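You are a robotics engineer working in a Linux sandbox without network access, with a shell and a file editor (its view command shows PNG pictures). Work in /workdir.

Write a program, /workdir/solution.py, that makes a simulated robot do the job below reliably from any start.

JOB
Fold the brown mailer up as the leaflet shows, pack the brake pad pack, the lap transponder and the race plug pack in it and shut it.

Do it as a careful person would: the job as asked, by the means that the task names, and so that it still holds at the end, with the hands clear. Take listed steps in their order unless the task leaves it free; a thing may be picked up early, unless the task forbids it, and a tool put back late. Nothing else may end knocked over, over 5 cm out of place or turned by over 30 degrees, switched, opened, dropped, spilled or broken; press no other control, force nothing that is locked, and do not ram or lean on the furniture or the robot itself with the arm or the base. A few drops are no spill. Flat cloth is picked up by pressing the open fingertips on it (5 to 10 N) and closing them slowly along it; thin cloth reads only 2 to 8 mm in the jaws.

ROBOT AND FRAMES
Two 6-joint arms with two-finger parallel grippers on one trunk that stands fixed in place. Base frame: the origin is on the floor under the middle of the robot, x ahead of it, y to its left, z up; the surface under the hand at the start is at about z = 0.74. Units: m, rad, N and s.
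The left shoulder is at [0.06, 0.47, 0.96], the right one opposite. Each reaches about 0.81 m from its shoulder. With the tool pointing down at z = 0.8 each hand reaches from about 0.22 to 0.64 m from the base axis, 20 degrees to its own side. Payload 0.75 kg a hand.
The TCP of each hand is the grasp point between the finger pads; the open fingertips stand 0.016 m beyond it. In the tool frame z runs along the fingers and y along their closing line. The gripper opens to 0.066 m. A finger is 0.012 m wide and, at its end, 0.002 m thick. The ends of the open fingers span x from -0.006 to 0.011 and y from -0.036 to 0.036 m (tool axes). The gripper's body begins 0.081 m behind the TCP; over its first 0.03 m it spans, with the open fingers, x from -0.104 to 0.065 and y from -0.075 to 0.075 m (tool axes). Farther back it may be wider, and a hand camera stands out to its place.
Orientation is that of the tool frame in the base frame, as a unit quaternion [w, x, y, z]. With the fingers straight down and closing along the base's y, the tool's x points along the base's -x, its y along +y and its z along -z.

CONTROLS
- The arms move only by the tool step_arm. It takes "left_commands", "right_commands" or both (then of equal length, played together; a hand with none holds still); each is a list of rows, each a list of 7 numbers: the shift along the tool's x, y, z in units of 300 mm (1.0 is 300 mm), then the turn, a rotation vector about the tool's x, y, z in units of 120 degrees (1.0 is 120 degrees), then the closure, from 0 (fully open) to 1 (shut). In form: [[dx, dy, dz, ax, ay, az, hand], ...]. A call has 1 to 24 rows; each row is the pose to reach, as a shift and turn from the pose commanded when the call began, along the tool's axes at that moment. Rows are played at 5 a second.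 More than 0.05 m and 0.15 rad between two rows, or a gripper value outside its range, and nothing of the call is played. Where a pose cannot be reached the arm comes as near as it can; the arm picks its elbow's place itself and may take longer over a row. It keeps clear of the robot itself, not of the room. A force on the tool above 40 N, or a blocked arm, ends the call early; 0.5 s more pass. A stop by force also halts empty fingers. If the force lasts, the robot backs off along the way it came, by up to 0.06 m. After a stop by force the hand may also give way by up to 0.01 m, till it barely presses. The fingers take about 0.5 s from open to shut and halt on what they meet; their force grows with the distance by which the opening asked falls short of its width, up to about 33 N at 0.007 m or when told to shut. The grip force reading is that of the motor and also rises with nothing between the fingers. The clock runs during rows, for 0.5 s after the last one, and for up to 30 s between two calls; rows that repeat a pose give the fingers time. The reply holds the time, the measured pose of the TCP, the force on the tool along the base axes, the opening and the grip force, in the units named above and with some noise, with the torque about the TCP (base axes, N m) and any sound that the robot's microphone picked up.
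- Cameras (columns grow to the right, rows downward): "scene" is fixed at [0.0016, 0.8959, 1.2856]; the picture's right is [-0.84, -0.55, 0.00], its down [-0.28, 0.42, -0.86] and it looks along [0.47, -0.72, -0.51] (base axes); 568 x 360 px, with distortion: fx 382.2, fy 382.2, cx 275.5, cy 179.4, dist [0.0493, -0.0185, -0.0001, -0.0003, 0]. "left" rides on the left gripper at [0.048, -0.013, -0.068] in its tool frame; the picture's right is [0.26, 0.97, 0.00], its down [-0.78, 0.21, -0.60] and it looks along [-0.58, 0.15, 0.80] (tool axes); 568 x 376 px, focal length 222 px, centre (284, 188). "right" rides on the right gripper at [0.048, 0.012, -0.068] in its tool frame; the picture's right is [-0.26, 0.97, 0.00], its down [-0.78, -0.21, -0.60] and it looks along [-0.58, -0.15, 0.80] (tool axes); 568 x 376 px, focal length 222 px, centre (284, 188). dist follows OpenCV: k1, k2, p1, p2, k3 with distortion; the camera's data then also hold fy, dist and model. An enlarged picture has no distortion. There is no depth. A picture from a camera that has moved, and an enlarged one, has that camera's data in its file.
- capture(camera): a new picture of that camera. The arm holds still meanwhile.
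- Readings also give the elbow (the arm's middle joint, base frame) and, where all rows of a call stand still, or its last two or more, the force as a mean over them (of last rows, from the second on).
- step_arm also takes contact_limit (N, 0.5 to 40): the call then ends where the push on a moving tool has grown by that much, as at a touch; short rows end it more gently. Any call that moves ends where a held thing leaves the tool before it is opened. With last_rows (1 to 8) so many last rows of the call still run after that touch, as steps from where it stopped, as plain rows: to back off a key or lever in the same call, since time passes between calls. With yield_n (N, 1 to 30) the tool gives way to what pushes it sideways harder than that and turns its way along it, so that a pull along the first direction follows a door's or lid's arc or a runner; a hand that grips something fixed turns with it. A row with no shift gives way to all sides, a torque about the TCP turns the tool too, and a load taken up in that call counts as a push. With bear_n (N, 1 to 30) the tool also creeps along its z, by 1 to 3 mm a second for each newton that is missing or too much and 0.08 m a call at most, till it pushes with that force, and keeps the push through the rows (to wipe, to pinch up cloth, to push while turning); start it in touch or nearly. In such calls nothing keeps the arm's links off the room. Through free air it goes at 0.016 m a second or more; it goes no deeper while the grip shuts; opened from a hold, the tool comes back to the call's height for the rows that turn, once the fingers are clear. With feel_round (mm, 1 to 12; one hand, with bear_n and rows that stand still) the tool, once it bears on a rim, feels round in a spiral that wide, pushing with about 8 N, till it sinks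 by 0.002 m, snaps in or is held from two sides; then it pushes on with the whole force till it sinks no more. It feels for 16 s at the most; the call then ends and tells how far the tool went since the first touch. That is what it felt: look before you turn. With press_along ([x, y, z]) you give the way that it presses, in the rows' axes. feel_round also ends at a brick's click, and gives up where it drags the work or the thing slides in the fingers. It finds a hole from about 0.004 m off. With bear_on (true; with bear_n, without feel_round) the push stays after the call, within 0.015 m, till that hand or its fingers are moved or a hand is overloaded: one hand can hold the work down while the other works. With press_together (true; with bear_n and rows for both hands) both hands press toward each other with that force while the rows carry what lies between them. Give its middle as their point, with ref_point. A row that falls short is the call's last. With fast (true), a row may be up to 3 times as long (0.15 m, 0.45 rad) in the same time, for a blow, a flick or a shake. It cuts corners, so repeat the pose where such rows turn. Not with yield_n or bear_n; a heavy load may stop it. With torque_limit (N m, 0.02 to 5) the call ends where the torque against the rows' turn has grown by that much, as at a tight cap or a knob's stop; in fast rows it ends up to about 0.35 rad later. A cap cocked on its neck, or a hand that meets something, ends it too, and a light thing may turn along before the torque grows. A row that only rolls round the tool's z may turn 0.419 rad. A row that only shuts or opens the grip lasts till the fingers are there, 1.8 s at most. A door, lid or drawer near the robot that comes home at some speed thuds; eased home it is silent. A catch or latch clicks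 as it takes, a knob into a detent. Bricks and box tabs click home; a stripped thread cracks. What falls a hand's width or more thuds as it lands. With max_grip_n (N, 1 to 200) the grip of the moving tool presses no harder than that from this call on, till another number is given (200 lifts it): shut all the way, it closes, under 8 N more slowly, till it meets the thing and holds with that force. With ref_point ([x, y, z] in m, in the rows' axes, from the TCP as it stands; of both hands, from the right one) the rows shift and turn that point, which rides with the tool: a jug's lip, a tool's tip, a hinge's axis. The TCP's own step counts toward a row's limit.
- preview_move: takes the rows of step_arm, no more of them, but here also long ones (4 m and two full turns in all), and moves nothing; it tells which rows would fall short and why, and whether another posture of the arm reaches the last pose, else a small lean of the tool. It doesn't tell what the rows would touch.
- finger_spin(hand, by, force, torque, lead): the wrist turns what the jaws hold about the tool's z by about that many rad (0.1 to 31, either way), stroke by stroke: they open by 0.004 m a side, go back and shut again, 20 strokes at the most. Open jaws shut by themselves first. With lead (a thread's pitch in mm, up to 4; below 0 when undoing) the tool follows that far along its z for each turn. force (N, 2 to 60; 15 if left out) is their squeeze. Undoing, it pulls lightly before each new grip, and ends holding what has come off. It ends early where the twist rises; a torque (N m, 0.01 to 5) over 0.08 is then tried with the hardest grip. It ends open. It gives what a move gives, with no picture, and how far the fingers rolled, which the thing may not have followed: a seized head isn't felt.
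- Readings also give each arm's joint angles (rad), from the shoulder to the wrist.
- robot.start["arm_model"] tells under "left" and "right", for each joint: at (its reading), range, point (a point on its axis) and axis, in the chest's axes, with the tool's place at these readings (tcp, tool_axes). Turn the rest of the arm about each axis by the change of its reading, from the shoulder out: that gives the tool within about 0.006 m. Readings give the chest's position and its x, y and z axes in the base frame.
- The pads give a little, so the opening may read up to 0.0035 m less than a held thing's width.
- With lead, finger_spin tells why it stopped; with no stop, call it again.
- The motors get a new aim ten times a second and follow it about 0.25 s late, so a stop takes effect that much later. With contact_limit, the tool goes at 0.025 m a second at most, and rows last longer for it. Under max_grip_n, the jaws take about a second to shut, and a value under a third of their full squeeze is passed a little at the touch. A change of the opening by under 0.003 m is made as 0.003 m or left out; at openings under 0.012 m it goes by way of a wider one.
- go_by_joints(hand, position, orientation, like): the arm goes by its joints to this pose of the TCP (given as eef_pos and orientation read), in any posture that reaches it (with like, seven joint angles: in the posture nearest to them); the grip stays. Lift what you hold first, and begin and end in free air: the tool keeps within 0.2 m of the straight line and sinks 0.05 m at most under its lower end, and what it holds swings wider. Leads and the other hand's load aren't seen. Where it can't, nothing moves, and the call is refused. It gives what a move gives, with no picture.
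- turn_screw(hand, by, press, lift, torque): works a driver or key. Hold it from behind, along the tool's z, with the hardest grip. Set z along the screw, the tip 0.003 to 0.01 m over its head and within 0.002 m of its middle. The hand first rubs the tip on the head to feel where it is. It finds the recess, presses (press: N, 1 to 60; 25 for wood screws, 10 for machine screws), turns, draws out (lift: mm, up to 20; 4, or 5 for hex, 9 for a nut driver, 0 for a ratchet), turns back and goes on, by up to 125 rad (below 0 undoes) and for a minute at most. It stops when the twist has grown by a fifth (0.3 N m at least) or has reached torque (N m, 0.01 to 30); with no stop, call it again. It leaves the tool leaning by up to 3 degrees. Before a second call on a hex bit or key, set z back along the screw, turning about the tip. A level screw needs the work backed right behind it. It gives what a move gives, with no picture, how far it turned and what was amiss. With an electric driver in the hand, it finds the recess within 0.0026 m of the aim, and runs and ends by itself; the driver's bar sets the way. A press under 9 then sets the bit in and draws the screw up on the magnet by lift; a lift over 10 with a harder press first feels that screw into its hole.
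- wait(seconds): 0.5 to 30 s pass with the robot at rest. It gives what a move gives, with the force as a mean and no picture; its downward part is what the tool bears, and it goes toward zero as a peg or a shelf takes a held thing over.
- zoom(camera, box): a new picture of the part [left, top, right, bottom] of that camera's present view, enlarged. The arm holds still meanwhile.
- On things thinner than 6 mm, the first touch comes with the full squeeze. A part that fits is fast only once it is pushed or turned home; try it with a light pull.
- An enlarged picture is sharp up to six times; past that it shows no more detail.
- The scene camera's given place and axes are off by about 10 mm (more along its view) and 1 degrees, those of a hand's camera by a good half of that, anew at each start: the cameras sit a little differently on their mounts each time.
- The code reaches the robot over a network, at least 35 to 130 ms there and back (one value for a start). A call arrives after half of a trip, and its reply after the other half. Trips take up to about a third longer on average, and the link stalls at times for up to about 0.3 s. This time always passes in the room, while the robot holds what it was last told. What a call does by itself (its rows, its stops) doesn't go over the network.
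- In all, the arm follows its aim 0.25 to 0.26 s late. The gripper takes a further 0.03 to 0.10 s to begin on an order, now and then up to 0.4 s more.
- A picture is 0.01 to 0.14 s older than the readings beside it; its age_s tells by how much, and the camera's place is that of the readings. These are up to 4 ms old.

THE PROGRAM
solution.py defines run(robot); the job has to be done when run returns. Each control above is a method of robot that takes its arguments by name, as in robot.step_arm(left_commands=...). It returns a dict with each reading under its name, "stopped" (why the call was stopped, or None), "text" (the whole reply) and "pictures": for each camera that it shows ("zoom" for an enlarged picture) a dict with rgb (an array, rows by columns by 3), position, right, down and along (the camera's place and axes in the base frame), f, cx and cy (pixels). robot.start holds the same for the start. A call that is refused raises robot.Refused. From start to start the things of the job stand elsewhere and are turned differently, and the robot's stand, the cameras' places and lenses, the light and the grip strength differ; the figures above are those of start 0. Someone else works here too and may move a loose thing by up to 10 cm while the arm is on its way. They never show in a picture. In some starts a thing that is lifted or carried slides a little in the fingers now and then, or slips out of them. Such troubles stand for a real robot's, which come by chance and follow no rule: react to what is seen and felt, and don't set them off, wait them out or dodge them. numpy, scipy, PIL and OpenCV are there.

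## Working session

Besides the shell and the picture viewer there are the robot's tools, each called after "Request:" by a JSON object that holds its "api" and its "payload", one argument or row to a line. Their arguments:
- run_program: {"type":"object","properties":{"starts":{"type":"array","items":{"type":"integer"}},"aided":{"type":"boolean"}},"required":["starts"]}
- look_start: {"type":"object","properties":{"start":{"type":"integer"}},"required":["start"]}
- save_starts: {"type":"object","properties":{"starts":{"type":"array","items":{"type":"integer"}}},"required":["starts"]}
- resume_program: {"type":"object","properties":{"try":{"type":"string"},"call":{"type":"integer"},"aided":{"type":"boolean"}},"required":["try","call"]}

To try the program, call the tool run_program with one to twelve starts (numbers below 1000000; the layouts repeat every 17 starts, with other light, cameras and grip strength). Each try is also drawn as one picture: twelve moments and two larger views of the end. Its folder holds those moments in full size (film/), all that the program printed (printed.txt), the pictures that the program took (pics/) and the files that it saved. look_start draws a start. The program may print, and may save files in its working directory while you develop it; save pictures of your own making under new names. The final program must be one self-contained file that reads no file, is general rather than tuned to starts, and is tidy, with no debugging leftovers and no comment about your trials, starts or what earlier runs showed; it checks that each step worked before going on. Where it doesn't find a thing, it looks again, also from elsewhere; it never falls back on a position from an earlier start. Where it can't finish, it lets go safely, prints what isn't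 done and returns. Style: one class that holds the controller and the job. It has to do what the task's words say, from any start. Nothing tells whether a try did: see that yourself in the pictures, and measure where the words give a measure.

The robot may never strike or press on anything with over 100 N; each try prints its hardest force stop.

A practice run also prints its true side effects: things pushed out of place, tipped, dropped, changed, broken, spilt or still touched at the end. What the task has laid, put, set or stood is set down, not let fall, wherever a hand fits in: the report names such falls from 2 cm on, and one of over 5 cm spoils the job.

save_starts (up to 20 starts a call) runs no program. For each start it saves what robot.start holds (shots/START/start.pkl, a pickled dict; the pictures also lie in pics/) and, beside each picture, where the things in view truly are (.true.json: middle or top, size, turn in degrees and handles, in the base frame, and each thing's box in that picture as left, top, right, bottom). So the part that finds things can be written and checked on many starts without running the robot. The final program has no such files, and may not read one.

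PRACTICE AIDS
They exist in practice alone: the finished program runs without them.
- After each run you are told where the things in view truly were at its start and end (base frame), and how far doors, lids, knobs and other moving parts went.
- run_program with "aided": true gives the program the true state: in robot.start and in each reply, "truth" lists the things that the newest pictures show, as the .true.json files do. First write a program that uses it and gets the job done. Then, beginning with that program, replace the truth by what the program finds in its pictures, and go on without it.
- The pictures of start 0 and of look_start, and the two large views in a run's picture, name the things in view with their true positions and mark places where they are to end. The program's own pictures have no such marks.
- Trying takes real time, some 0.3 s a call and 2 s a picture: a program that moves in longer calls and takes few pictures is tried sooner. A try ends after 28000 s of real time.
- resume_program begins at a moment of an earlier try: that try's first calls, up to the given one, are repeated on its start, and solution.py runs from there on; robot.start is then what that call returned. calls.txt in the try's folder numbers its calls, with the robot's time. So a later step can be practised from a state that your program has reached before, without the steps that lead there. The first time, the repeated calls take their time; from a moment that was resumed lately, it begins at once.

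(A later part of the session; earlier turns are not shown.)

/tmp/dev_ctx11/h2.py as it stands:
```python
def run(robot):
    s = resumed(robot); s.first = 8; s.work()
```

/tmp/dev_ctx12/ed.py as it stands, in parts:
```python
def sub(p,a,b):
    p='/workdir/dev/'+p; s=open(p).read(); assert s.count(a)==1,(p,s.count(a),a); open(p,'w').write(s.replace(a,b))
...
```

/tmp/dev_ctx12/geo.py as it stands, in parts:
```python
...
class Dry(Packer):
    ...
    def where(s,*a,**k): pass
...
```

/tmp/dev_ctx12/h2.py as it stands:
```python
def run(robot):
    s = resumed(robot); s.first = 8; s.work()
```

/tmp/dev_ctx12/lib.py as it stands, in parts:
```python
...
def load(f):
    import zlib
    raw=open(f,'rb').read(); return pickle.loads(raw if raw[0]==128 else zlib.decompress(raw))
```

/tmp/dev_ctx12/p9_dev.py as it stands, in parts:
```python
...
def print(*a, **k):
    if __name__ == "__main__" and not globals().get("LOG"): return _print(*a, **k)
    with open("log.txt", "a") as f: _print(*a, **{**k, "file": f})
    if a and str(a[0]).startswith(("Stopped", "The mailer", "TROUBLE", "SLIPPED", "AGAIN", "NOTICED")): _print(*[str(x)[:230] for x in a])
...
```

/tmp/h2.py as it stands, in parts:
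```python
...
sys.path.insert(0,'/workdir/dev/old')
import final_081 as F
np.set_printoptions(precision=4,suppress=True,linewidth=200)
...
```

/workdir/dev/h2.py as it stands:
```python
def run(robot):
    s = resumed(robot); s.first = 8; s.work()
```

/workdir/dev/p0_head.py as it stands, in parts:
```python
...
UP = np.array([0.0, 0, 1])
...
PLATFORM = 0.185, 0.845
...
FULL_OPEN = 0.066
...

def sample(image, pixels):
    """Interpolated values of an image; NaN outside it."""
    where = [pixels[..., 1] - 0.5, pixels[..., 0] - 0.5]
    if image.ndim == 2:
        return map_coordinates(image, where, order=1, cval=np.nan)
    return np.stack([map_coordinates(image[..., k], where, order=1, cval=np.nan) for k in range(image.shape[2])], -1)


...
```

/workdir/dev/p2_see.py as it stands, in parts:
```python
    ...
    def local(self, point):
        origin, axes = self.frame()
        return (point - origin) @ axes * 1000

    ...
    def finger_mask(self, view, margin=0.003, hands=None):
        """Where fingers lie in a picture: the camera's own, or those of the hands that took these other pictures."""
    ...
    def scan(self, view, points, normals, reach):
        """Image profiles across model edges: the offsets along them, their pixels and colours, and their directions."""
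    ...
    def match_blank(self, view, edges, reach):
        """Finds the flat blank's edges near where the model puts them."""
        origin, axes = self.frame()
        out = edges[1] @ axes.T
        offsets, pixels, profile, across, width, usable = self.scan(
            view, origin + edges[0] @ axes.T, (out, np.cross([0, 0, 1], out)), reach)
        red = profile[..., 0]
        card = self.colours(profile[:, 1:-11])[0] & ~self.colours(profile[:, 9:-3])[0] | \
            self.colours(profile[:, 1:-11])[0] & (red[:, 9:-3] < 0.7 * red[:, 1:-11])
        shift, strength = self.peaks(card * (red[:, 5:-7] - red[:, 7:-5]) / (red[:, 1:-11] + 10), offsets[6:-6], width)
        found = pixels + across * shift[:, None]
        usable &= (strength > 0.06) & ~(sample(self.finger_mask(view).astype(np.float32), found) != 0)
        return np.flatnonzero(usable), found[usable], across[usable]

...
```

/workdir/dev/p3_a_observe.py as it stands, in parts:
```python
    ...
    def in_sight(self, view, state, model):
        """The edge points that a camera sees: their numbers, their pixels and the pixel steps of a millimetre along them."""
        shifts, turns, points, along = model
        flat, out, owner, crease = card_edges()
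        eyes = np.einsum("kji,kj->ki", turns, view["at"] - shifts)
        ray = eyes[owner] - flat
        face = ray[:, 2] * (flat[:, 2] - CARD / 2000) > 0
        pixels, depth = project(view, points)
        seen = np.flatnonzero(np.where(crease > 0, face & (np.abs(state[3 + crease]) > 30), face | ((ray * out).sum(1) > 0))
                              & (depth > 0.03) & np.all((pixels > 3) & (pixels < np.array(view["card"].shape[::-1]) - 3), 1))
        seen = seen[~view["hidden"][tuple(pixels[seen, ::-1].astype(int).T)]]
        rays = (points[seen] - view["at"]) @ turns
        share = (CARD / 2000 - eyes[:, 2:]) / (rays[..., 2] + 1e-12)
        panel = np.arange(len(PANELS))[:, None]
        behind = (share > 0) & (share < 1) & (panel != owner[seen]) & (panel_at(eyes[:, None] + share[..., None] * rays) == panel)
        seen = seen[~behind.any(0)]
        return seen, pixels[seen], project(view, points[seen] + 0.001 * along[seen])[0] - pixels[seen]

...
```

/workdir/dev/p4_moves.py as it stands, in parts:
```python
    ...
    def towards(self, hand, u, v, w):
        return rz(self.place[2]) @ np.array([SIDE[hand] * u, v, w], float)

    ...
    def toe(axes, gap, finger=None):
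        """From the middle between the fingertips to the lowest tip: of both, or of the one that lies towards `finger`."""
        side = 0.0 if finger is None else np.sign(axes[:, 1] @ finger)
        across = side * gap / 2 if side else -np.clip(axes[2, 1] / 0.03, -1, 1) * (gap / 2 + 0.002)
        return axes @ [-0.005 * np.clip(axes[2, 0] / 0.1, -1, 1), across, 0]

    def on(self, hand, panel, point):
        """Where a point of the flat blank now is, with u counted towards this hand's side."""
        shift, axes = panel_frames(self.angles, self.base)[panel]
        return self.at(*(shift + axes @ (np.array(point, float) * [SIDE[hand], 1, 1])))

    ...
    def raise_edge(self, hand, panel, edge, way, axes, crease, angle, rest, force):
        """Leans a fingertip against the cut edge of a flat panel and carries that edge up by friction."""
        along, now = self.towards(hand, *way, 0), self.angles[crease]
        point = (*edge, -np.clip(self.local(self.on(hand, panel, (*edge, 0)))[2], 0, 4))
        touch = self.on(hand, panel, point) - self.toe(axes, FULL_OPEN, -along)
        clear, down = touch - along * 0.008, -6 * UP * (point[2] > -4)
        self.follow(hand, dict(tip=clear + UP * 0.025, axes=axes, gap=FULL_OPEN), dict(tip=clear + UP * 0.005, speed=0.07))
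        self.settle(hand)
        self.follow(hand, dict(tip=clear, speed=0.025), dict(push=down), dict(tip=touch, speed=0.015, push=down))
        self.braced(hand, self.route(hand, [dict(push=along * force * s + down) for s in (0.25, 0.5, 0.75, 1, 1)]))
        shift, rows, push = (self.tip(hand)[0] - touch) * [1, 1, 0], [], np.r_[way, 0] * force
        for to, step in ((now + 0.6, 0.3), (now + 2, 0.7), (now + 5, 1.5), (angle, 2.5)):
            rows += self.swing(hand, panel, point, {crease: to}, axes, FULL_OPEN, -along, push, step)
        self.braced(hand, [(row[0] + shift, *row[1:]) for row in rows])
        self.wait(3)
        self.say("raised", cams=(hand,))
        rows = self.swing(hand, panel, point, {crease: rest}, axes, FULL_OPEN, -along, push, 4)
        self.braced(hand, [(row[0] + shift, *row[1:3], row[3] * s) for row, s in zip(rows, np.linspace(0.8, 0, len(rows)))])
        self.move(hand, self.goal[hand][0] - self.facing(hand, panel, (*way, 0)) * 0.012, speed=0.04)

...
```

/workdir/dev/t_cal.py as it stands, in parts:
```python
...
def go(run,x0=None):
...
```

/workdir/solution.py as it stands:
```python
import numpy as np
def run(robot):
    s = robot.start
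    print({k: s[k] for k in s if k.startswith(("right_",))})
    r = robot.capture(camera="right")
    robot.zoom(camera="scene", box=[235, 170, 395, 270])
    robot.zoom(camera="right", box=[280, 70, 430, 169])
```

```bash
cd /workdir && python3 - <<'EOF'
exec(open('/workdir/dev/ed.py').read())
sub('p0_head.py','''def sample(image, pixels):''','''def past_platform(view, points):
    """Whether a camera sees these points, and not the robot's own platform before them."""
    (ahead, up), rays = PLATFORM - view["at"][::2], points - view["at"]
    return (ahead <= 0) | (rays[:, 2] * ahead > rays[:, 0] * up)


def sample(image, pixels):''')
sub('p3_a_observe.py','''        seen = seen[~view["hidden"][tuple(pixels[seen, ::-1].astype(int).T)]]
''','''        seen = seen[~view["hidden"][tuple(pixels[seen, ::-1].astype(int).T)] & past_platform(view, points[seen])]
''')
sub('p2_see.py','''        out = edges[1] @ axes.T
        offsets, pixels, profile, across, width, usable = self.scan(
            view, origin + edges[0] @ axes.T, (out, np.cross([0, 0, 1], out)), reach)
''','''        points, out = origin + edges[0] @ axes.T, edges[1] @ axes.T
        offsets, pixels, profile, across, width, usable = self.scan(view, points, (out, np.cross([0, 0, 1], out)), reach)
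''')
sub('p2_see.py','''        usable &= (strength > 0.06) & ~(sample(self.finger_mask(view).astype(np.float32), found) != 0)
''','''        usable &= (strength > 0.06) & past_platform(view, points) & (sample(np.float32(self.finger_mask(view)), found) == 0)
''')
sub('p4_moves.py','''        along, now = self.towards(hand, *way, 0), self.angles[crease]
        point = (*edge, -np.clip(self.local(self.on(hand, panel, (*edge, 0)))[2], 0, 4))
        touch = self.on(hand, panel, point) - self.toe(axes, FULL_OPEN, -along)
        clear, down = touch - along * 0.008, -6 * UP * (point[2] > -4)
''','''        along, now = self.towards(hand, *way, 0), self.angles[crease]
        height = self.local(self.on(hand, panel, (*edge, 0)))[2]
        # An edge that seems only a little raised may really lie flat, so the fingertip then comes in along the table.
        point, low = (*edge, -np.clip(height, 0, 4)), height < 10
        sink = low * max(height - 4, 0) / 1000 * UP
        touch = self.on(hand, panel, point) - self.toe(axes, FULL_OPEN, -along) - sink
        clear, down = touch - along * 0.008, -6 * UP * low
''')
sub('p4_moves.py','''(self.tip(hand)[0] - touch) * [1, 1, 0], [], np.r_''','''(self.tip(hand)[0] - touch) * [1, 1, 0] - sink, [], np.r_''')
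EOF
cat dev/t_obs.py dev/lib.py dev/t_begin.py dev/t_cal.py; cat dev/final.py
```

```text
import sys,time
exec(open('/workdir/dev/obs.py').read())
cv2.setNumThreads(1)
def ab(n): return "".join(w[0] for w in n.split()).upper() if " " in n else n
def one(f,draw=False):
    o=obs(f)
    if not o['label'].startswith('obs'): return
    p,a,known,m=truth_state(o)
    s=Packer(Fake(shot(0))); s.place,s.angles,s.base=o['place'],o['angles'],o['base']
    if m and m['tilt']>5: s.base='back'
    cr=[c for c in o['label'][4:].split(',') if c]; t=time.time(); V=o['views']
    for v in V: s.evidence(v,V)
    x,q=s.fit_mailer(V,cr); sd=0*x
    c=s.folded(x); ctr=c[0][0]+c[1][0]@[0,0,.0014]
    e=np.r_[(ctr[:2]-p[:2])*1000,np.degrees(wrap(x[2]-p[2]))]; E={n:x[3+i]-a[n] for i,n in enumerate(PANELS) if n in known}
    if draw:
        ims=[]
        for v in V:
            im=bright(v['image']); im[v['hidden']]=im[v['hidden']]//2+np.uint8([40,0,60])
            for px in s.in_sight(v,x,c)[1]: cv2.circle(im,(int(px[0]*16-8),int(px[1]*16-8)),12,(0,255,0),-1,cv2.LINE_AA,4)
            ims.append(im)
        return ims
    return '%s q%.2f %5.1f %5.1f %5.1f %.0fs | %s | %s'%(f[14:-4].replace('/o','/'),q,*e,time.time()-t,' '.join('%s %.0f%+.1f(%.1f)'%(ab(n),a[n],E.get(n,np.nan),sd[3+list(PANELS).index(n)]) for n in cr),' '.join('%s %.0f%+.0f'%(ab(n),a[n],d) for n,d in E.items() if abs(d)>3 and n not in cr))
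if __name__=='__main__':
    if sys.argv[1]=='draw':
        save('/tmp/a.png',tile(sum([one('/workdir/data/%s/o%s.pkl'%tuple(a.split('/')),True) for a in sys.argv[2:]],[]),3))
    else:
        from multiprocessing import Pool
        fs=sum([sorted(glob.glob('/workdir/data/%s/o*.pkl'%a)) for a in sys.argv[1:]],[])
        for r in Pool(2).imap(one,fs):
            if r: print(r)
import glob,pickle,json
exec(''.join(open(f).read() for f in sorted(glob.glob('/workdir/dev/p[0-9]_*.py'))))
class Fake:
    Refused=Exception
    def __init__(s,start): s.start=start
def shot(n): return pickle.load(open(f'/workdir/shots/{n}/start.pkl','rb'))
def true0(n):
    d={}
    for c in ['scene','left','right']:
        for t in json.load(open(f'/workdir/shots/{n}/pics/000_{c}.true.json'))['things']: d[t['name']]=t
    return d
def save(f,im): cv2.imwrite(f,np.ascontiguousarray(np.clip(im,0,255).astype('u1')[...,::-1]))
def tile(ims,n):
    h=max(i.shape[0] for i in ims);w=max(i.shape[1] for i in ims); W=np.zeros((h*((len(ims)+n-1)//n),w*n,3),'u1')
    for k,i in enumerate(ims): W[k//n*h:k//n*h+i.shape[0],k%n*w:k%n*w+i.shape[1]]=np.clip(i,0,255)
    return W
def load(f):
    import zlib
    raw=open(f,'rb').read(); return pickle.loads(raw if raw[0]==128 else zlib.decompress(raw))
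"""offline: first part of begin() on all saved starts"""
import pickle,glob,json,sys,numpy as np,runpy,time
from multiprocessing import Pool
S=runpy.run_path('/workdir/solution.py')
class Halt(BaseException): pass
class R:
    Refused=RuntimeError
    def go_by_joints(s,**k): raise Halt()
def one(f):
    n=int(f.split('/')[-2]); r=R(); r.start=pickle.load(open(f,'rb')); p=S['Packer'](r); sc=[]
    fb=p.find_blank; p.find_blank=lambda v:(sc.append(fb(v)),sc[-1])[1]
    try: p.begin()
    except Halt: pass
    except Exception as e: return n,repr(e)
    T={}
    for g in glob.glob(f[:-9]+'pics/*.true.json'):
        d=json.load(open(g)); T.update({t['name']:t for t in (d if isinstance(d,list) else d.get('things',d.get('truth')))})
    m=T['brown mailer']; c=m.get('centre',m.get('middle')); e=np.r_[(p.place[:2]-c[:2])*1000,np.degrees(S['wrap'](p.place[2]-np.radians(m.get('yaw',m.get('turn')))))]
    return n,round(float(sc[0][0]),2),e.round(0),[ (np.abs(p.error[h][:6]).max().round(3),(np.abs(p.error[h][9:12]).max()*1000).round(0)) for h in p.error],np.abs(p.scene_error).max().round(3)
with Pool(4) as P: out=P.map(one,sorted(glob.glob('/workdir/shots/*/start.pkl')))
print(len(out),'crashes',[o for o in out if len(o)==2]); out=[o for o in out if len(o)>2]
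for key in (lambda o:o[1],lambda o:-np.abs(o[2]).max(),lambda o:-max(a for a,b in o[3]),lambda o:-max(b for a,b in o[3]),lambda o:-o[4]):
    for o in sorted(out,key=key)[:3]: print(*[str(x).replace('np.float64','') for x in o])
    print()
"""t_cal.py SCALE RUNS: redo begin + first survey from stored pictures with the true errors scaled up (through a wrong prior)"""
import sys,time; sys.path.insert(0,'/workdir/dev')
import t_map
from t_map2 import *
t_map.print=lambda *a,**k:None
class Done(Exception): pass
def go(run,x0=None):
    fs=sorted(glob.glob(run+'/pics/*.png'))[:16]; cam=lambda f:f[:-4].split('_')[-1]
    r=Fake(); r.start=dict(r.start,pictures={cam(f):pic(f) for f in fs[:3]}); s=Packer(r)
    if x0 is not None:
        s.belief=(x0.copy(),s.belief[1]); s.error=dict(left=x0[3:21].copy(),right=x0[21:39].copy()); s.scene_error=x0[39:].copy()
    s.jump=lambda *a:None; s.keep=lambda *a:None; s.n=0
    def look_round(p):
        s.n+=1
        return [s.view_of(cam(f),pic(f)) for f in fs[3:] if cam(f)!='zoom'],[s.view_of(h,pic(f)) for h,f in zip(HANDS,[f for f in fs if cam(f)=='zoom'])]
    def stop(*a): raise Done
    cal=s.calibrate
    def c(*a,**k): s.fits=cal(*a,**k); return s.fits
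    s.look_round=look_round; s.locate=stop; s.calibrate=c
    try: s.begin()
    except Done: pass
    except Stuck: s.n=9
    return np.r_[s.place,s.error['left'],s.error['right'],s.scene_error],[f[0] for f in s.fits],s.n
def one(a):
    run,k=a; c='/workdir/data/survey/x_%s.pkl'%os.path.basename(run)
    if not os.path.exists(c): pickle.dump(go(run),open(c,'wb'))
    x,n,_=pickle.load(open(c,'rb')); S=lambda n:(sum(n[0:10:2]),sum(n[1:10:2]),n[10])
    if k==0: return '%s %s scene %s wrist %s %s'%(run.split('start')[1],S(n),np.degrees(x[42:]).round(1),np.degrees(x[6:9]).round(1),np.degrees(x[24:27]).round(1))
    x0=np.zeros(45); rg=np.random.default_rng(int(run.split('start')[1]))
    for o in (3,21): x0[o:o+9]=(1-k)*x[o:o+9]
    d=rg.normal(size=3); x0[42:]=x[42:]+d/np.linalg.norm(d)*np.radians(2.2*k); x0[39:42]=x[39:42]+rg.normal(size=3)*.008*k
    y,m,tries=go(run,x0); e=(y-x)[:3]*[1000,1000,57.3]; e[2]=(e[2]+180)%360-180
    return '%s %s %s %s tries %d'%(run.split('start')[1],S(n),S(m),e.round(0),tries) if min(np.divide(S(m),S(n)))<.88 or tries>1 else ''
if __name__=='__main__':
    from multiprocessing import Pool
    runs={r.split('start')[1]:r for n in sys.argv[2:] for r in sorted(glob.glob('/workdir/runs/%s_*'%n)) if os.path.exists(r+'/pics/022_scene.png') and os.path.exists(r+'/pics/014_zoom.png')}
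    t=time.time(); R=Pool(2).map(one,[(r,float(sys.argv[1])) for r in runs.values()]); print('\n'.join(r for r in R if r)); print(len(R),'runs',round(time.time()-t),'s')
"""final.py -> solution.py without any dev helpers"""
import glob,re
src=''.join(open(f).read() for f in sorted(glob.glob('/workdir/dev/p[0-8]_*.py')))
out=[]
for l in src.split('\n'):
    t=l.strip()
    if re.match(r'self\.(say|where|keep|trace|report|packed|trouble|set_gauge)\(|self\.seen =|self\.first =|import traceback|if _: print',t): continue
    if t.startswith('print(') and not t.startswith(('print("Stopped','print("The mailer')): continue
    out.append(l)
src='\n'.join(out).replace('list(enumerate(steps))[self.__dict__.get("first", 0):]','enumerate(steps)')
src=re.sub(r'(?<!\n)\n(    # -----)',r'\n\n\1',src)
src=src.rstrip()+'\n\n\ndef run(robot):\n    Packer(robot).work()\n'
open('/workdir/solution.py','w').write(src)
```

```bash
cd /workdir && python3 dev/final.py && cp solution.py dev/old/final_090.py && cat > /tmp/h4.py <<'EOF'
import glob,json,numpy as np,collections
rows={}
for f in glob.glob('/workdir/shots/*/pics/000_scene.json'): rows[int(f.split('/')[3])]=json.load(open(f))['position']
for f in glob.glob('/workdir/runs/*/pics/*_scene.json'):
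    n=int(f.split('/')[3].split('start')[1])
    if n not in rows: rows[n]=json.load(open(f))['position']
by=collections.defaultdict(list)
for n,p in rows.items(): by[n%17].append((n,p))
for k in sorted(by):
    P=np.array([p for n,p in by[k]]); sh=np.where(P[:,0]<.185,P[:,0]+(.185-P[:,0])*(P[:,2]-.743)/(P[:,2]-.845),0)
    print(k,len(P),P.mean(0).round(2),P.std(0).round(2),'shadow to x',sh.max().round(3),by[k][sh.argmax()][0])
S=sorted(((p[0]+(.185-p[0])*(p[2]-.743)/(p[2]-.845),n) for n,p in rows.items() if p[0]<.185),reverse=True)
print(len(rows),[(round(a,3),n) for a,n in S[:25]])
EOF
python3 /tmp/h4.py; sed -i 's/final_081/final_090/' /tmp/h2.py; python3 /tmp/h2.py | tail -2
```

```text
0 10 [0.1  0.84 1.2 ] [0.08 0.52 0.06] shadow to x 0.278 1020
1 12 [0.3  0.68 1.18] [0.15 0.47 0.08] shadow to x 0.246 6053
2 12 [0.17 0.66 1.16] [0.09 0.44 0.06] shadow to x 0.234 5017
3 16 [0.23 0.02 1.17] [0.11 0.78 0.05] shadow to x 0.222 5018
4 10 [0.16 0.98 1.19] [0.09 0.15 0.08] shadow to x 0.221 3013
5 10 [0.03 0.59 1.24] [0.16 0.33 0.18] shadow to x 0.307 5003
6 10 [ 0.07 -0.26  1.33] [0.22 0.73 0.3 ] shadow to x 0.249 108
7 9 [-0.01  0.92  1.34] [0.25 0.24 0.17] shadow to x 0.264 211
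8 10 [-0.02 -0.37  1.24] [0.16 0.55 0.18] shadow to x 0.316 700017
9 9 [0.16 0.47 1.48] [0.08 0.54 0.35] shadow to x 0.225 6027
10 8 [0.28 0.87 1.17] [0.1  0.15 0.1 ] shadow to x 0.207 1013
11 8 [0.19 0.96 1.22] [0.07 0.17 0.07] shadow to x 0.21 4006
12 7 [-0.02 -0.13  1.31] [0.19 0.62 0.18] shadow to x 0.307 12
13 8 [0.11 0.58 1.18] [0.09 0.54 0.09] shadow to x 0.255 5011
14 7 [0.07 0.64 1.24] [0.06 0.3  0.22] shadow to x 0.249 6015
15 11 [ 0.19 -0.15  1.22] [0.06 0.75 0.19] shadow to x 0.236 6050
16 8 [ 0.16 -0.28  1.28] [0.11 0.65 0.3 ] shadow to x 0.241 5014
165 [(0.316, 700017), (0.307, 12), (0.307, 5003), (0.306, 209), (0.305, 5010), (0.295, 212), (0.287, 5006), (0.278, 1020), (0.264, 211), (0.261, 6025), (0.26, 5005), (0.257, 4003), (0.255, 5011), (0.249, 6015), (0.249, 108), (0.246, 6053), (0.245, 3017), (0.244, 4009), (0.241, 5014), (0.24, 8), (0.24, 4007), (0.24, 6024), (0.239, 1017), (0.238, 700014), (0.238, 6018)]
85 0.99 [ 0.3897  0.0001 -1.5756] {'front': np.float64(0.1), 'back': np.float64(0.1)} edge height 0.2
99 0.99 [ 0.3898  0.0001 -1.5758] {'front': np.float64(-0.5), 'back': np.float64(0.1)} edge height -0.2
```

```bash
cd /workdir && cat > /tmp/h5.py <<'EOF'
import sys; sys.path.insert(0,'/workdir/dev')
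from t_cal import *
runs={r.split('start')[1]:r for n in (700017,12,209,212,5010,1020,211,6025) for r in sorted(glob.glob('/workdir/runs/*_start%s'%n)) if os.path.exists(r+'/pics/022_scene.png') and os.path.exists(r+'/pics/014_zoom.png')}
def f(r):
    x,n,t=go(r); return r[14:],n,t,x[:3].round(4),np.degrees(x[42:]).round(2)
from multiprocessing import Pool
for o in Pool(2).map(f,list(runs.values())): print(*o)
EOF
python3 /tmp/h5.py; python3 dev/lint.py; timeout 550 python3 dev/t_begin.py
```

```text
086_start700017 [46, 45, 47, 68, 111, 132, 148, 134, 216, 197, 228, 55, 51] 1 [ 0.37   -0.0735 -1.8964] [0.78 0.33 0.55]
062_start12 [48, 29, 59, 25, 98, 97, 187, 222, 216, 215, 225, 50, 50] 1 [ 0.3477  0.0462 -1.8676] [0.5  0.12 0.1 ]
069_start209 [54, 33, 61, 28, 113, 93, 225, 224, 236, 247, 220, 47, 45] 1 [ 0.363   0.0053 -1.5742] [-1.03  0.79  1.22]
069_start212 [26, 60, 21, 92, 79, 140, 178, 163, 218, 216, 244, 45, 56] 1 [ 0.3716 -0.0749 -1.8962] [-0.3  -0.55  0.33]
084_start5010 [48, 27, 60, 26, 96, 95, 197, 223, 228, 223, 226, 50, 42] 1 [ 0.3479  0.0457 -1.8659] [ 1.2   0.67 -0.23]
070_start1020 [234, 0, 144, 0, 146, 39, 117, 194, 177, 179, 300, 53, 47] 1 [0.4815 0.1958 0.5781] [ 0.26 -0.4   1.15]
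069_start211 [0, 134, 0, 77, 51, 95, 194, 141, 172, 187, 144, 48, 53] 1 [ 0.305  -0.159  -1.7707] [ 0.21  0.48 -0.26]
084_start6025 [0, 115, 0, 80, 26, 68, 182, 131, 164, 169, 152, 50, 49] 1 [ 0.304  -0.1584 -1.7698] [ 0.65  0.13 -0.4 ]
bad call hold 1661
bad call come 1696
bad call hold 1974
unused __init__
unused run
77 crashes []
5010 0.61 [ 6.  4. -0.] [((0.038), (4.0)), ((0.035), (12.0))] 0.022
5011 0.62 [2. 5. 1.] [((0.041), (5.0)), ((0.039), (6.0))] 0.012
5001 0.64 [-1.  5. -1.] [((0.056), (13.0)), ((0.053), (8.0))] 0.023

6013 0.89 [10.  2. -1.] [((0.046), (7.0)), ((0.023), (11.0))] 0.018
5009 0.81 [ 8.  4. -0.] [((0.036), (6.0)), ((0.047), (4.0))] 0.028
6005 0.87 [8. 0. 0.] [((0.051), (6.0)), ((0.043), (8.0))] 0.01

5007 0.8 [-1.  1. -0.] [((0.078), (6.0)), ((0.026), (12.0))] 0.016
5013 0.77 [-5.  1.  0.] [((0.035), (2.0)), ((0.077), (4.0))] 0.011
6010 0.83 [2. 2. 0.] [((0.077), (12.0)), ((0.03), (3.0))] 0.006

6003 0.86 [-1. -1. -0.] [((0.028), (5.0)), ((0.021), (20.0))] 0.014
6072 0.79 [ 2.  5. -1.] [((0.061), (15.0)), ((0.053), (8.0))] 0.015
6106 0.83 [-2. -0. -1.] [((0.056), (15.0)), ((0.046), (5.0))] 0.018

6038 0.7 [-2. -1. -1.] [((0.052), (2.0)), ((0.046), (5.0))] 0.032
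5009 0.81 [ 8.  4. -0.] [((0.036), (6.0)), ((0.047), (4.0))] 0.028
5006 0.74 [ 1.  5. -0.] [((0.032), (6.0)), ((0.046), (6.0))] 0.027
```

```bash
cd /workdir; cmp solution.py dev/old/final_090.py
```

```text
(no output)
```

Request:
{"api": "run_program", "payload": {
  "starts": [700017,5003,5006,800011,800015,800008,800003,800005,800006,800010,800017,800004]
}}

```text
start 700017: the program ran to its end; ended at 908 s after 490 calls; force stops 0; side effects: none; picture: runs/090_start700017/film.png
truly, at the start (base frame, m): brown mailer middle [0.371, -0.079, 0.741], turned -109.0 degrees; brake pad pack middle [0.504, 0.258, 0.748], turned -168.0 degrees; brown mailer inside top [0.374, -0.08, 0.743], turned -109.0 degrees; lap transponder middle [0.604, -0.308, 0.749], turned -151.0 degrees; race plug pack middle [0.42, -0.351, 0.751], turned 123.0 degrees; brown mailer left front ear middle [0.329, 0.051, 0.741], turned to -0.0 degrees (shut 90.0, open 0.0); brown mailer left outer wall middle [0.409, 0.033, 0.741], turned to -0.0 degrees (shut 90.0, open 0.0); brown mailer left wall top middle [0.42, 0.064, 0.741], turned to 0.0 degrees (shut 90.0, open 0.0); brown mailer front wall middle [0.292, -0.051, 0.741], turned to 0.0 degrees (shut 90.0, open 0.0); brown mailer left inner wall middle [0.431, 0.094, 0.741], turned to 0.0 degrees (shut 90.0, open 0.0); brown mailer left back ear middle [0.484, -0.003, 0.741], turned to 0.0 degrees (shut 90.0, open 0.0); brown mailer right lid wing middle [0.495, -0.226, 0.741], turned to 0.0 degrees (shut 90.0, open 0.0); brown mailer back wall middle [0.45, -0.106, 0.741], turned to -0.0 degrees (shut 90.0, open 0.0); brown mailer right back ear middle [0.412, -0.208, 0.741], turned to 0.0 degrees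 (shut 90.0, open 0.0); brown mailer right inner wall middle [0.31, -0.252, 0.741], turned to 0.0 degrees (shut 90.0, open 0.0); brown mailer right wall top middle [0.321, -0.221, 0.741], turned to 0.0 degrees (shut 90.0, open 0.0)
truly, at the end (base frame, m): brown mailer middle [0.38, -0.007, 0.741], turned -89.0 degrees; brown mailer left wall top middle [0.378, 0.078, 0.801], turned to 80.2 degrees (shut 90.0, open 0.0); brown mailer right wall top middle [0.382, -0.092, 0.801], turned to 80.9 degrees (shut 90.0, open 0.0); brown mailer left front ear middle [0.348, 0.077, 0.77], turned to 89.8 degrees (shut 90.0, open 0.0); brown mailer left outer wall middle [0.378, 0.081, 0.771], turned to 89.6 degrees (shut 90.0, open 0.0); brown mailer right outer wall middle [0.382, -0.096, 0.771], turned to 89.6 degrees (shut 90.0, open 0.0); brown mailer left inner wall middle [0.379, 0.074, 0.773], turned to 99.0 degrees (shut 90.0, open 0.0); brown mailer left lid wing middle [0.38, 0.068, 0.777], turned to 94.0 degrees (shut 90.0, open 0.0); brown mailer right inner wall middle [0.382, -0.089, 0.773], turned to 98.3 degrees (shut 90.0, open 0.0); brown mailer right lid wing middle [0.383, -0.083, 0.777], turned to 93.6 degrees (shut 90.0, open 0.0); brown mailer lid middle [0.381, -0.007, 0.798], turned to 91.4 degrees (shut 90.0, open 0.0); brown mailer front wall middle [0.326, -0.008, 0.771], turned to 89.3 degrees (shut 90.0, open 0.0); brown mailer tuck flap middle [0.329, -0.008, 0.77], turned to 88.2 degrees (shut 90.0, open 0.0); brown mailer back wall middle [0.434, -0.006, 0.771], turned to 91.1 degrees (shut 90.0, open 0.0)
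truly, parts that move: brown mailer left front ear turns from 90 (shut) to 0 (open) degrees: -0 at the start, -40 to 157.4 on the way, 89.8 at the end; brown mailer left outer wall turns from 90 (shut) to 0 (open) degrees: -0 at the start, -0 to 90.5 on the way, 89.6 at the end; brown mailer left wall top turns from 90 (shut) to 0 (open) degrees: 0 at the start, -0.4 to 99 on the way, 80.2 at the end; brown mailer front wall turns from 90 (shut) to 0 (open) degrees: 0 at the start, 0 to 149.8 on the way, 89.3 at the end; brown mailer left inner wall turns from 90 (shut) to 0 (open) degrees: 0 at the start, 0 to 103.8 on the way, 99 at the end; brown mailer left back ear turns from 90 (shut) to 0 (open) degrees: 0 at the start, -27.7 to 162.5 on the way, 89.9 at the end; brown mailer right lid wing turns from 90 (shut) to 0 (open) degrees: 0 at the start, -0.1 to 158.4 on the way, 93.6 at the end; brown mailer back wall turns from 90 (shut) to 0 (open) degrees: -0 at the start, -0 to 147.9 on the way, 91.1 at the end
The mailer is folded, packed and shut.

start 5003: the program ran to its end; ended at 842 s after 449 calls; force stops 0; side effects: none; picture: runs/090_start5003/film.png
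truly, at the start (base frame, m): brown mailer middle [0.361, 0.004, 0.741], turned -90.0 degrees; brake pad pack middle [0.497, 0.306, 0.748], turned 74.0 degrees; brown mailer inside top [0.365, 0.004, 0.743], turned -90.0 degrees; lap transponder middle [0.56, -0.348, 0.749], turned 84.0 degrees; race plug pack middle [0.412, -0.36, 0.751], turned 53.0 degrees; brown mailer right inner wall middle [0.36, -0.179, 0.741], turned to 0.0 degrees (shut 90.0, open 0.0); brown mailer right wall top middle [0.36, -0.147, 0.741], turned to 0.0 degrees (shut 90.0, open 0.0); brown mailer left front ear middle [0.28, 0.113, 0.741], turned to -0.0 degrees (shut 90.0, open 0.0); brown mailer right outer wall middle [0.361, -0.114, 0.741], turned to -0.0 degrees (shut 90.0, open 0.0); brown mailer left outer wall middle [0.362, 0.122, 0.741], turned to -0.0 degrees (shut 90.0, open 0.0); brown mailer front wall middle [0.278, 0.005, 0.741], turned to 0.0 degrees (shut 90.0, open 0.0); brown mailer left wall top middle [0.363, 0.155, 0.741], turned to 0.0 degrees (shut 90.0, open 0.0); brown mailer right front ear middle [0.279, -0.104, 0.741], turned to -0.0 degrees (shut 90.0, open 0.0); brown mailer left inner wall middle [0.363, 0.187, 0.741], turned to 0.0 degrees (shut 90.0, open 0.0); brown mailer right back ear middle [0.443, -0.105, 0.741], turned to 0.0 degrees (shut 90.0, open 0.0); brown mailer left back ear middle [0.444, 0.112, 0.741], turned to 0.0 degrees (shut 90.0, open 0.0)
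truly, at the end (base frame, m): brown mailer middle [0.379, -0.003, 0.741], turned -87.0 degrees; brown mailer left wall top middle [0.375, 0.082, 0.801], turned to 80.8 degrees (shut 90.0, open 0.0); brown mailer right wall top middle [0.384, -0.088, 0.801], turned to 80.8 degrees (shut 90.0, open 0.0); brown mailer left front ear middle [0.345, 0.081, 0.77], turned to 89.5 degrees (shut 90.0, open 0.0); brown mailer left outer wall middle [0.375, 0.085, 0.771], turned to 89.6 degrees (shut 90.0, open 0.0); brown mailer left lid wing middle [0.377, 0.074, 0.777], turned to 90.5 degrees (shut 90.0, open 0.0); brown mailer left inner wall middle [0.376, 0.078, 0.773], turned to 98.4 degrees (shut 90.0, open 0.0); brown mailer right outer wall middle [0.384, -0.091, 0.771], turned to 89.6 degrees (shut 90.0, open 0.0); brown mailer right inner wall middle [0.383, -0.084, 0.773], turned to 98.4 degrees (shut 90.0, open 0.0); brown mailer right lid wing middle [0.384, -0.079, 0.777], turned to 92.1 degrees (shut 90.0, open 0.0); brown mailer lid middle [0.38, -0.003, 0.798], turned to 91.3 degrees (shut 90.0, open 0.0); brown mailer front wall middle [0.325, -0.006, 0.771], turned to 89.3 degrees (shut 90.0, open 0.0); brown mailer tuck flap middle [0.328, -0.005, 0.77], turned to 88.2 degrees (shut 90.0, open 0.0); brown mailer back wall middle [0.433, 0.0, 0.771], turned to 91.1 degrees (shut 90.0, open 0.0)
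truly, parts that move: brown mailer right inner wall turns from 90 (shut) to 0 (open) degrees: 0 at the start, 0 to 100.1 on the way, 98.4 at the end; brown mailer right wall top turns from 90 (shut) to 0 (open) degrees: 0 at the start, -0.4 to 98.8 on the way, 80.8 at the end; brown mailer left front ear turns from 90 (shut) to 0 (open) degrees: -0 at the start, -36.4 to 158.6 on the way, 89.5 at the end; brown mailer right outer wall turns from 90 (shut) to 0 (open) degrees: -0 at the start, -0.1 to 90.4 on the way, 89.6 at the end; brown mailer left outer wall turns from 90 (shut) to 0 (open) degrees: -0 at the start, -0 to 90.4 on the way, 89.6 at the end; brown mailer front wall turns from 90 (shut) to 0 (open) degrees: 0 at the start, 0 to 148.9 on the way, 89.3 at the end; brown mailer left wall top turns from 90 (shut) to 0 (open) degrees: 0 at the start, -0.4 to 98.9 on the way, 80.8 at the end; brown mailer right front ear turns from 90 (shut) to 0 (open) degrees: -0 at the start, -36.4 to 158.5 on the way, 89.5 at the end
The mailer is folded, packed and shut.

start 5006: the program ran to its end; ended at 855 s after 468 calls; force stops 0; side effects: none; picture: runs/090_start5006/film.png
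truly, at the start (base frame, m): brown mailer middle [0.371, -0.079, 0.741], turned -109.0 degrees; brake pad pack middle [0.504, 0.258, 0.748], turned -168.0 degrees; brown mailer inside top [0.374, -0.08, 0.743], turned -109.0 degrees; lap transponder middle [0.604, -0.308, 0.749], turned -151.0 degrees; race plug pack middle [0.42, -0.351, 0.751], turned 123.0 degrees; brown mailer left front ear middle [0.329, 0.051, 0.741], turned to -0.0 degrees (shut 90.0, open 0.0); brown mailer left outer wall middle [0.409, 0.033, 0.741], turned to -0.0 degrees (shut 90.0, open 0.0); brown mailer left wall top middle [0.42, 0.064, 0.741], turned to 0.0 degrees (shut 90.0, open 0.0); brown mailer left inner wall middle [0.431, 0.094, 0.741], turned to 0.0 degrees (shut 90.0, open 0.0); brown mailer right wall top middle [0.321, -0.221, 0.741], turned to 0.0 degrees (shut 90.0, open 0.0); brown mailer right outer wall middle [0.332, -0.19, 0.741], turned to -0.0 degrees (shut 90.0, open 0.0); brown mailer right inner wall middle [0.31, -0.252, 0.741], turned to 0.0 degrees (shut 90.0, open 0.0); brown mailer front wall middle [0.292, -0.051, 0.741], turned to 0.0 degrees (shut 90.0, open 0.0); brown mailer right back ear middle [0.412, -0.208, 0.741], turned to 0.0 degrees (shut 90.0, open 0.0); brown mailer left back ear middle [0.484, -0.003, 0.741], turned to 0.0 degrees (shut 90.0, open 0.0); brown mailer right front ear middle [0.257, -0.154, 0.741], turned to -0.0 degrees (shut 90.0, open 0.0)
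truly, at the end (base frame, m): brown mailer middle [0.383, -0.008, 0.741], turned -89.0 degrees; brown mailer left wall top middle [0.381, 0.077, 0.801], turned to 80.2 degrees (shut 90.0, open 0.0); brown mailer right wall top middle [0.385, -0.093, 0.801], turned to 80.2 degrees (shut 90.0, open 0.0); brown mailer left front ear middle [0.351, 0.077, 0.77], turned to 89.9 degrees (shut 90.0, open 0.0); brown mailer left outer wall middle [0.381, 0.081, 0.771], turned to 89.6 degrees (shut 90.0, open 0.0); brown mailer left lid wing middle [0.382, 0.069, 0.778], turned to 91.2 degrees (shut 90.0, open 0.0); brown mailer left inner wall middle [0.382, 0.074, 0.773], turned to 99.0 degrees (shut 90.0, open 0.0); brown mailer right outer wall middle [0.385, -0.096, 0.771], turned to 89.6 degrees (shut 90.0, open 0.0); brown mailer right lid wing middle [0.385, -0.083, 0.778], turned to 93.2 degrees (shut 90.0, open 0.0); brown mailer right inner wall middle [0.384, -0.089, 0.773], turned to 99.0 degrees (shut 90.0, open 0.0); brown mailer lid middle [0.383, -0.008, 0.799], turned to 90.3 degrees (shut 90.0, open 0.0); brown mailer tuck flap middle [0.332, -0.009, 0.772], turned to 89.3 degrees (shut 90.0, open 0.0); brown mailer front wall middle [0.329, -0.009, 0.771], turned to 89.2 degrees (shut 90.0, open 0.0); brown mailer back wall middle [0.436, -0.007, 0.771], turned to 91.2 degrees (shut 90.0, open 0.0)
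truly, parts that move: brown mailer left front ear turns from 90 (shut) to 0 (open) degrees: -0 at the start, -32.9 to 159.8 on the way, 89.9 at the end; brown mailer left outer wall turns from 90 (shut) to 0 (open) degrees: -0 at the start, -0 to 90.5 on the way, 89.6 at the end; brown mailer left wall top turns from 90 (shut) to 0 (open) degrees: 0 at the start, -0.5 to 99 on the way, 80.2 at the end; brown mailer left inner wall turns from 90 (shut) to 0 (open) degrees: 0 at the start, 0 to 101.7 on the way, 99 at the end; brown mailer right wall top turns from 90 (shut) to 0 (open) degrees: 0 at the start, -0.4 to 98.2 on the way, 80.2 at the end; brown mailer right outer wall turns from 90 (shut) to 0 (open) degrees: -0 at the start, -0 to 90.4 on the way, 89.6 at the end; brown mailer right inner wall turns from 90 (shut) to 0 (open) degrees: 0 at the start, 0 to 100.6 on the way, 99 at the end; brown mailer front wall turns from 90 (shut) to 0 (open) degrees: 0 at the start, 0 to 148.1 on the way, 89.2 at the end
The mailer is folded, packed and shut.

start 800011: the program ran to its end; ended at 888 s after 479 calls; force stops 0; side effects: none; picture: runs/090_start800011/film.png
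truly, at the start (base frame, m): brown mailer middle [0.371, -0.079, 0.741], turned -109.0 degrees; brake pad pack middle [0.504, 0.258, 0.748], turned -168.0 degrees; brown mailer inside top [0.374, -0.08, 0.743], turned -109.0 degrees; lap transponder middle [0.604, -0.308, 0.749], turned -151.0 degrees; race plug pack middle [0.42, -0.351, 0.751], turned 123.0 degrees; brown mailer left front ear middle [0.329, 0.051, 0.741], turned to -0.0 degrees (shut 90.0, open 0.0); brown mailer left outer wall middle [0.409, 0.033, 0.741], turned to -0.0 degrees (shut 90.0, open 0.0); brown mailer left wall top middle [0.42, 0.064, 0.741], turned to 0.0 degrees (shut 90.0, open 0.0); brown mailer left inner wall middle [0.431, 0.094, 0.741], turned to 0.0 degrees (shut 90.0, open 0.0); brown mailer front wall middle [0.292, -0.051, 0.741], turned to 0.0 degrees (shut 90.0, open 0.0); brown mailer left back ear middle [0.484, -0.003, 0.741], turned to 0.0 degrees (shut 90.0, open 0.0); brown mailer right wall top middle [0.321, -0.221, 0.741], turned to 0.0 degrees (shut 90.0, open 0.0); brown mailer right inner wall middle [0.31, -0.252, 0.741], turned to 0.0 degrees (shut 90.0, open 0.0); brown mailer back wall middle [0.45, -0.106, 0.741], turned to -0.0 degrees (shut 90.0, open 0.0); brown mailer right outer wall middle [0.332, -0.19, 0.741], turned to -0.0 degrees (shut 90.0, open 0.0); brown mailer right back ear middle [0.412, -0.208, 0.741], turned to 0.0 degrees (shut 90.0, open 0.0)
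truly, at the end (base frame, m): brown mailer left wall top middle [0.377, 0.078, 0.801], turned to 80.1 degrees (shut 90.0, open 0.0); brown mailer right wall top middle [0.382, -0.092, 0.801], turned to 80.7 degrees (shut 90.0, open 0.0); brown mailer left outer wall middle [0.377, 0.081, 0.771], turned to 89.6 degrees (shut 90.0, open 0.0); brown mailer left inner wall middle [0.377, 0.074, 0.773], turned to 99.1 degrees (shut 90.0, open 0.0); brown mailer left lid wing middle [0.378, 0.068, 0.777], turned to 94.5 degrees (shut 90.0, open 0.0); brown mailer right outer wall middle [0.382, -0.095, 0.771], turned to 89.6 degrees (shut 90.0, open 0.0); brown mailer right inner wall middle [0.382, -0.088, 0.773], turned to 98.5 degrees (shut 90.0, open 0.0); brown mailer lid middle [0.38, -0.007, 0.798], turned to 91.3 degrees (shut 90.0, open 0.0); brown mailer front wall middle [0.325, -0.009, 0.771], turned to 89.3 degrees (shut 90.0, open 0.0); brown mailer tuck flap middle [0.328, -0.008, 0.77], turned to 88.3 degrees (shut 90.0, open 0.0); brown mailer back wall middle [0.433, -0.005, 0.771], turned to 91.1 degrees (shut 90.0, open 0.0)
truly, parts that move: brown mailer left front ear turns from 90 (shut) to 0 (open) degrees: -0 at the start, -29.7 to 160.6 on the way, 89.9 at the end; brown mailer left outer wall turns from 90 (shut) to 0 (open) degrees: -0 at the start, -0 to 90.5 on the way, 89.6 at the end; brown mailer left wall top turns from 90 (shut) to 0 (open) degrees: 0 at the start, -0.5 to 98.9 on the way, 80.1 at the end; brown mailer left inner wall turns from 90 (shut) to 0 (open) degrees: 0 at the start, 0 to 100.6 on the way, 99.1 at the end; brown mailer front wall turns from 90 (shut) to 0 (open) degrees: 0 at the start, 0 to 147.4 on the way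, 89.3 at the end; brown mailer left back ear turns from 90 (shut) to 0 (open) degrees: 0 at the start, -27.8 to 160.5 on the way, 90 at the end; brown mailer right wall top turns from 90 (shut) to 0 (open) degrees: 0 at the start, -0.4 to 98.8 on the way, 80.7 at the end; brown mailer right inner wall turns from 90 (shut) to 0 (open) degrees: 0 at the start, 0 to 100.6 on the way, 98.5 at the end
The mailer is folded, packed and shut.

start 800015: the program ran to its end; ended at 865 s after 471 calls; force stops 0; side effects: none; picture: runs/090_start800015/film.png
truly, at the start (base frame, m): brown mailer middle [0.344, 0.044, 0.741], turned -107.0 degrees; brake pad pack middle [0.38, 0.339, 0.748], turned 122.0 degrees; brown mailer inside top [0.348, 0.043, 0.743], turned -107.0 degrees; lap transponder middle [0.403, -0.258, 0.749], turned 148.0 degrees; race plug pack middle [0.564, -0.338, 0.751], turned -107.0 degrees; brown mailer left outer wall middle [0.379, 0.157, 0.741], turned to -0.0 degrees (shut 90.0, open 0.0); brown mailer left front ear middle [0.298, 0.172, 0.741], turned to -0.0 degrees (shut 90.0, open 0.0); brown mailer front wall middle [0.265, 0.069, 0.741], turned to 0.0 degrees (shut 90.0, open 0.0); brown mailer left wall top middle [0.389, 0.189, 0.741], turned to 0.0 degrees (shut 90.0, open 0.0); brown mailer left back ear middle [0.455, 0.124, 0.741], turned to 0.0 degrees (shut 90.0, open 0.0); brown mailer back wall middle [0.424, 0.02, 0.741], turned to -0.0 degrees (shut 90.0, open 0.0); brown mailer left inner wall middle [0.398, 0.22, 0.741], turned to 0.0 degrees (shut 90.0, open 0.0); brown mailer right inner wall middle [0.29, -0.131, 0.741], turned to 0.0 degrees (shut 90.0, open 0.0); brown mailer right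 wall top middle [0.3, -0.1, 0.741], turned to 0.0 degrees (shut 90.0, open 0.0); brown mailer right outer wall middle [0.309, -0.068, 0.741], turned to -0.0 degrees (shut 90.0, open 0.0); brown mailer right front ear middle [0.234, -0.035, 0.741], turned to -0.0 degrees (shut 90.0, open 0.0)
truly, at the end (base frame, m): brown mailer middle [0.379, -0.004, 0.741], turned -87.0 degrees; brown mailer left wall top middle [0.374, 0.081, 0.801], turned to 80.8 degrees (shut 90.0, open 0.0); brown mailer right wall top middle [0.383, -0.089, 0.801], turned to 80.6 degrees (shut 90.0, open 0.0); brown mailer left outer wall middle [0.374, 0.085, 0.771], turned to 89.6 degrees (shut 90.0, open 0.0); brown mailer left inner wall middle [0.375, 0.078, 0.773], turned to 98.4 degrees (shut 90.0, open 0.0); brown mailer right outer wall middle [0.383, -0.092, 0.771], turned to 89.6 degrees (shut 90.0, open 0.0); brown mailer right inner wall middle [0.383, -0.085, 0.773], turned to 98.6 degrees (shut 90.0, open 0.0); brown mailer right lid wing middle [0.383, -0.08, 0.777], turned to 92.3 degrees (shut 90.0, open 0.0); brown mailer lid middle [0.379, -0.004, 0.798], turned to 91.3 degrees (shut 90.0, open 0.0); brown mailer front wall middle [0.324, -0.006, 0.771], turned to 89.3 degrees (shut 90.0, open 0.0); brown mailer tuck flap middle [0.327, -0.006, 0.77], turned to 88.2 degrees (shut 90.0, open 0.0); brown mailer back wall middle [0.432, -0.001, 0.771], turned to 91.1 degrees (shut 90.0, open 0.0)
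truly, parts that move: brown mailer left outer wall turns from 90 (shut) to 0 (open) degrees: -0 at the start, -0 to 90.5 on the way, 89.6 at the end; brown mailer left front ear turns from 90 (shut) to 0 (open) degrees: -0 at the start, -37.8 to 161 on the way, 89.9 at the end; brown mailer front wall turns from 90 (shut) to 0 (open) degrees: 0 at the start, 0 to 149.2 on the way, 89.3 at the end; brown mailer left wall top turns from 90 (shut) to 0 (open) degrees: 0 at the start, -0.4 to 99 on the way, 80.8 at the end; brown mailer left back ear turns from 90 (shut) to 0 (open) degrees: 0 at the start, -25.5 to 159.9 on the way, 90 at the end; brown mailer back wall turns from 90 (shut) to 0 (open) degrees: -0 at the start, -0 to 147.1 on the way, 91.1 at the end; brown mailer left inner wall turns from 90 (shut) to 0 (open) degrees: 0 at the start, 0 to 105.1 on the way, 98.4 at the end; brown mailer right inner wall turns from 90 (shut) to 0 (open) degrees: 0 at the start, 0 to 106.4 on the way, 98.6 at the end
The mailer is folded, packed and shut.

start 800008: the program ran to its end; ended at 852 s after 454 calls; force stops 0; side effects: none; picture: runs/090_start800008/film.png
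truly, at the start (base frame, m): brown mailer middle [0.361, 0.004, 0.741], turned -90.0 degrees; brake pad pack middle [0.498, 0.306, 0.748], turned 74.0 degrees; brown mailer inside top [0.365, 0.004, 0.743], turned -90.0 degrees; lap transponder middle [0.56, -0.348, 0.749], turned 84.0 degrees; race plug pack middle [0.412, -0.36, 0.751], turned 53.0 degrees; brown mailer left outer wall middle [0.362, 0.122, 0.741], turned to -0.0 degrees (shut 90.0, open 0.0); brown mailer left front ear middle [0.28, 0.113, 0.741], turned to -0.0 degrees (shut 90.0, open 0.0); brown mailer front wall middle [0.278, 0.005, 0.741], turned to 0.0 degrees (shut 90.0, open 0.0); brown mailer left wall top middle [0.363, 0.155, 0.741], turned to 0.0 degrees (shut 90.0, open 0.0); brown mailer left back ear middle [0.444, 0.112, 0.741], turned to 0.0 degrees (shut 90.0, open 0.0); brown mailer back wall middle [0.445, 0.003, 0.741], turned to -0.0 degrees (shut 90.0, open 0.0); brown mailer right inner wall middle [0.36, -0.179, 0.741], turned to 0.0 degrees (shut 90.0, open 0.0); brown mailer left inner wall middle [0.363, 0.187, 0.741], turned to 0.0 degrees (shut 90.0, open 0.0); brown mailer right wall top middle [0.36, -0.147, 0.741], turned to 0.0 degrees (shut 90.0, open 0.0); brown mailer right outer wall middle [0.361, -0.114, 0.741], turned to -0.0 degrees (shut 90.0, open 0.0); brown mailer right front ear middle [0.279, -0.104, 0.741], turned to -0.0 degrees (shut 90.0, open 0.0)
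truly, at the end (base frame, m): brown mailer middle [0.384, -0.003, 0.741], turned -88.0 degrees; brown mailer left wall top middle [0.38, 0.082, 0.801], turned to 81.2 degrees (shut 90.0, open 0.0); brown mailer right wall top middle [0.388, -0.088, 0.801], turned to 81.1 degrees (shut 90.0, open 0.0); brown mailer left outer wall middle [0.38, 0.085, 0.771], turned to 89.6 degrees (shut 90.0, open 0.0); brown mailer right outer wall middle [0.388, -0.092, 0.771], turned to 89.6 degrees (shut 90.0, open 0.0); brown mailer left lid wing middle [0.381, 0.074, 0.777], turned to 89.1 degrees (shut 90.0, open 0.0); brown mailer left inner wall middle [0.38, 0.078, 0.773], turned to 98.0 degrees (shut 90.0, open 0.0); brown mailer right inner wall middle [0.388, -0.084, 0.773], turned to 98.1 degrees (shut 90.0, open 0.0); brown mailer right lid wing middle [0.388, -0.079, 0.777], turned to 93.1 degrees (shut 90.0, open 0.0); brown mailer lid middle [0.384, -0.003, 0.798], turned to 91.2 degrees (shut 90.0, open 0.0); brown mailer front wall middle [0.33, -0.005, 0.771], turned to 89.2 degrees (shut 90.0, open 0.0); brown mailer tuck flap middle [0.333, -0.005, 0.77], turned to 88.3 degrees (shut 90.0, open 0.0); brown mailer back wall middle [0.437, -0.001, 0.771], turned to 91.2 degrees (shut 90.0, open 0.0)
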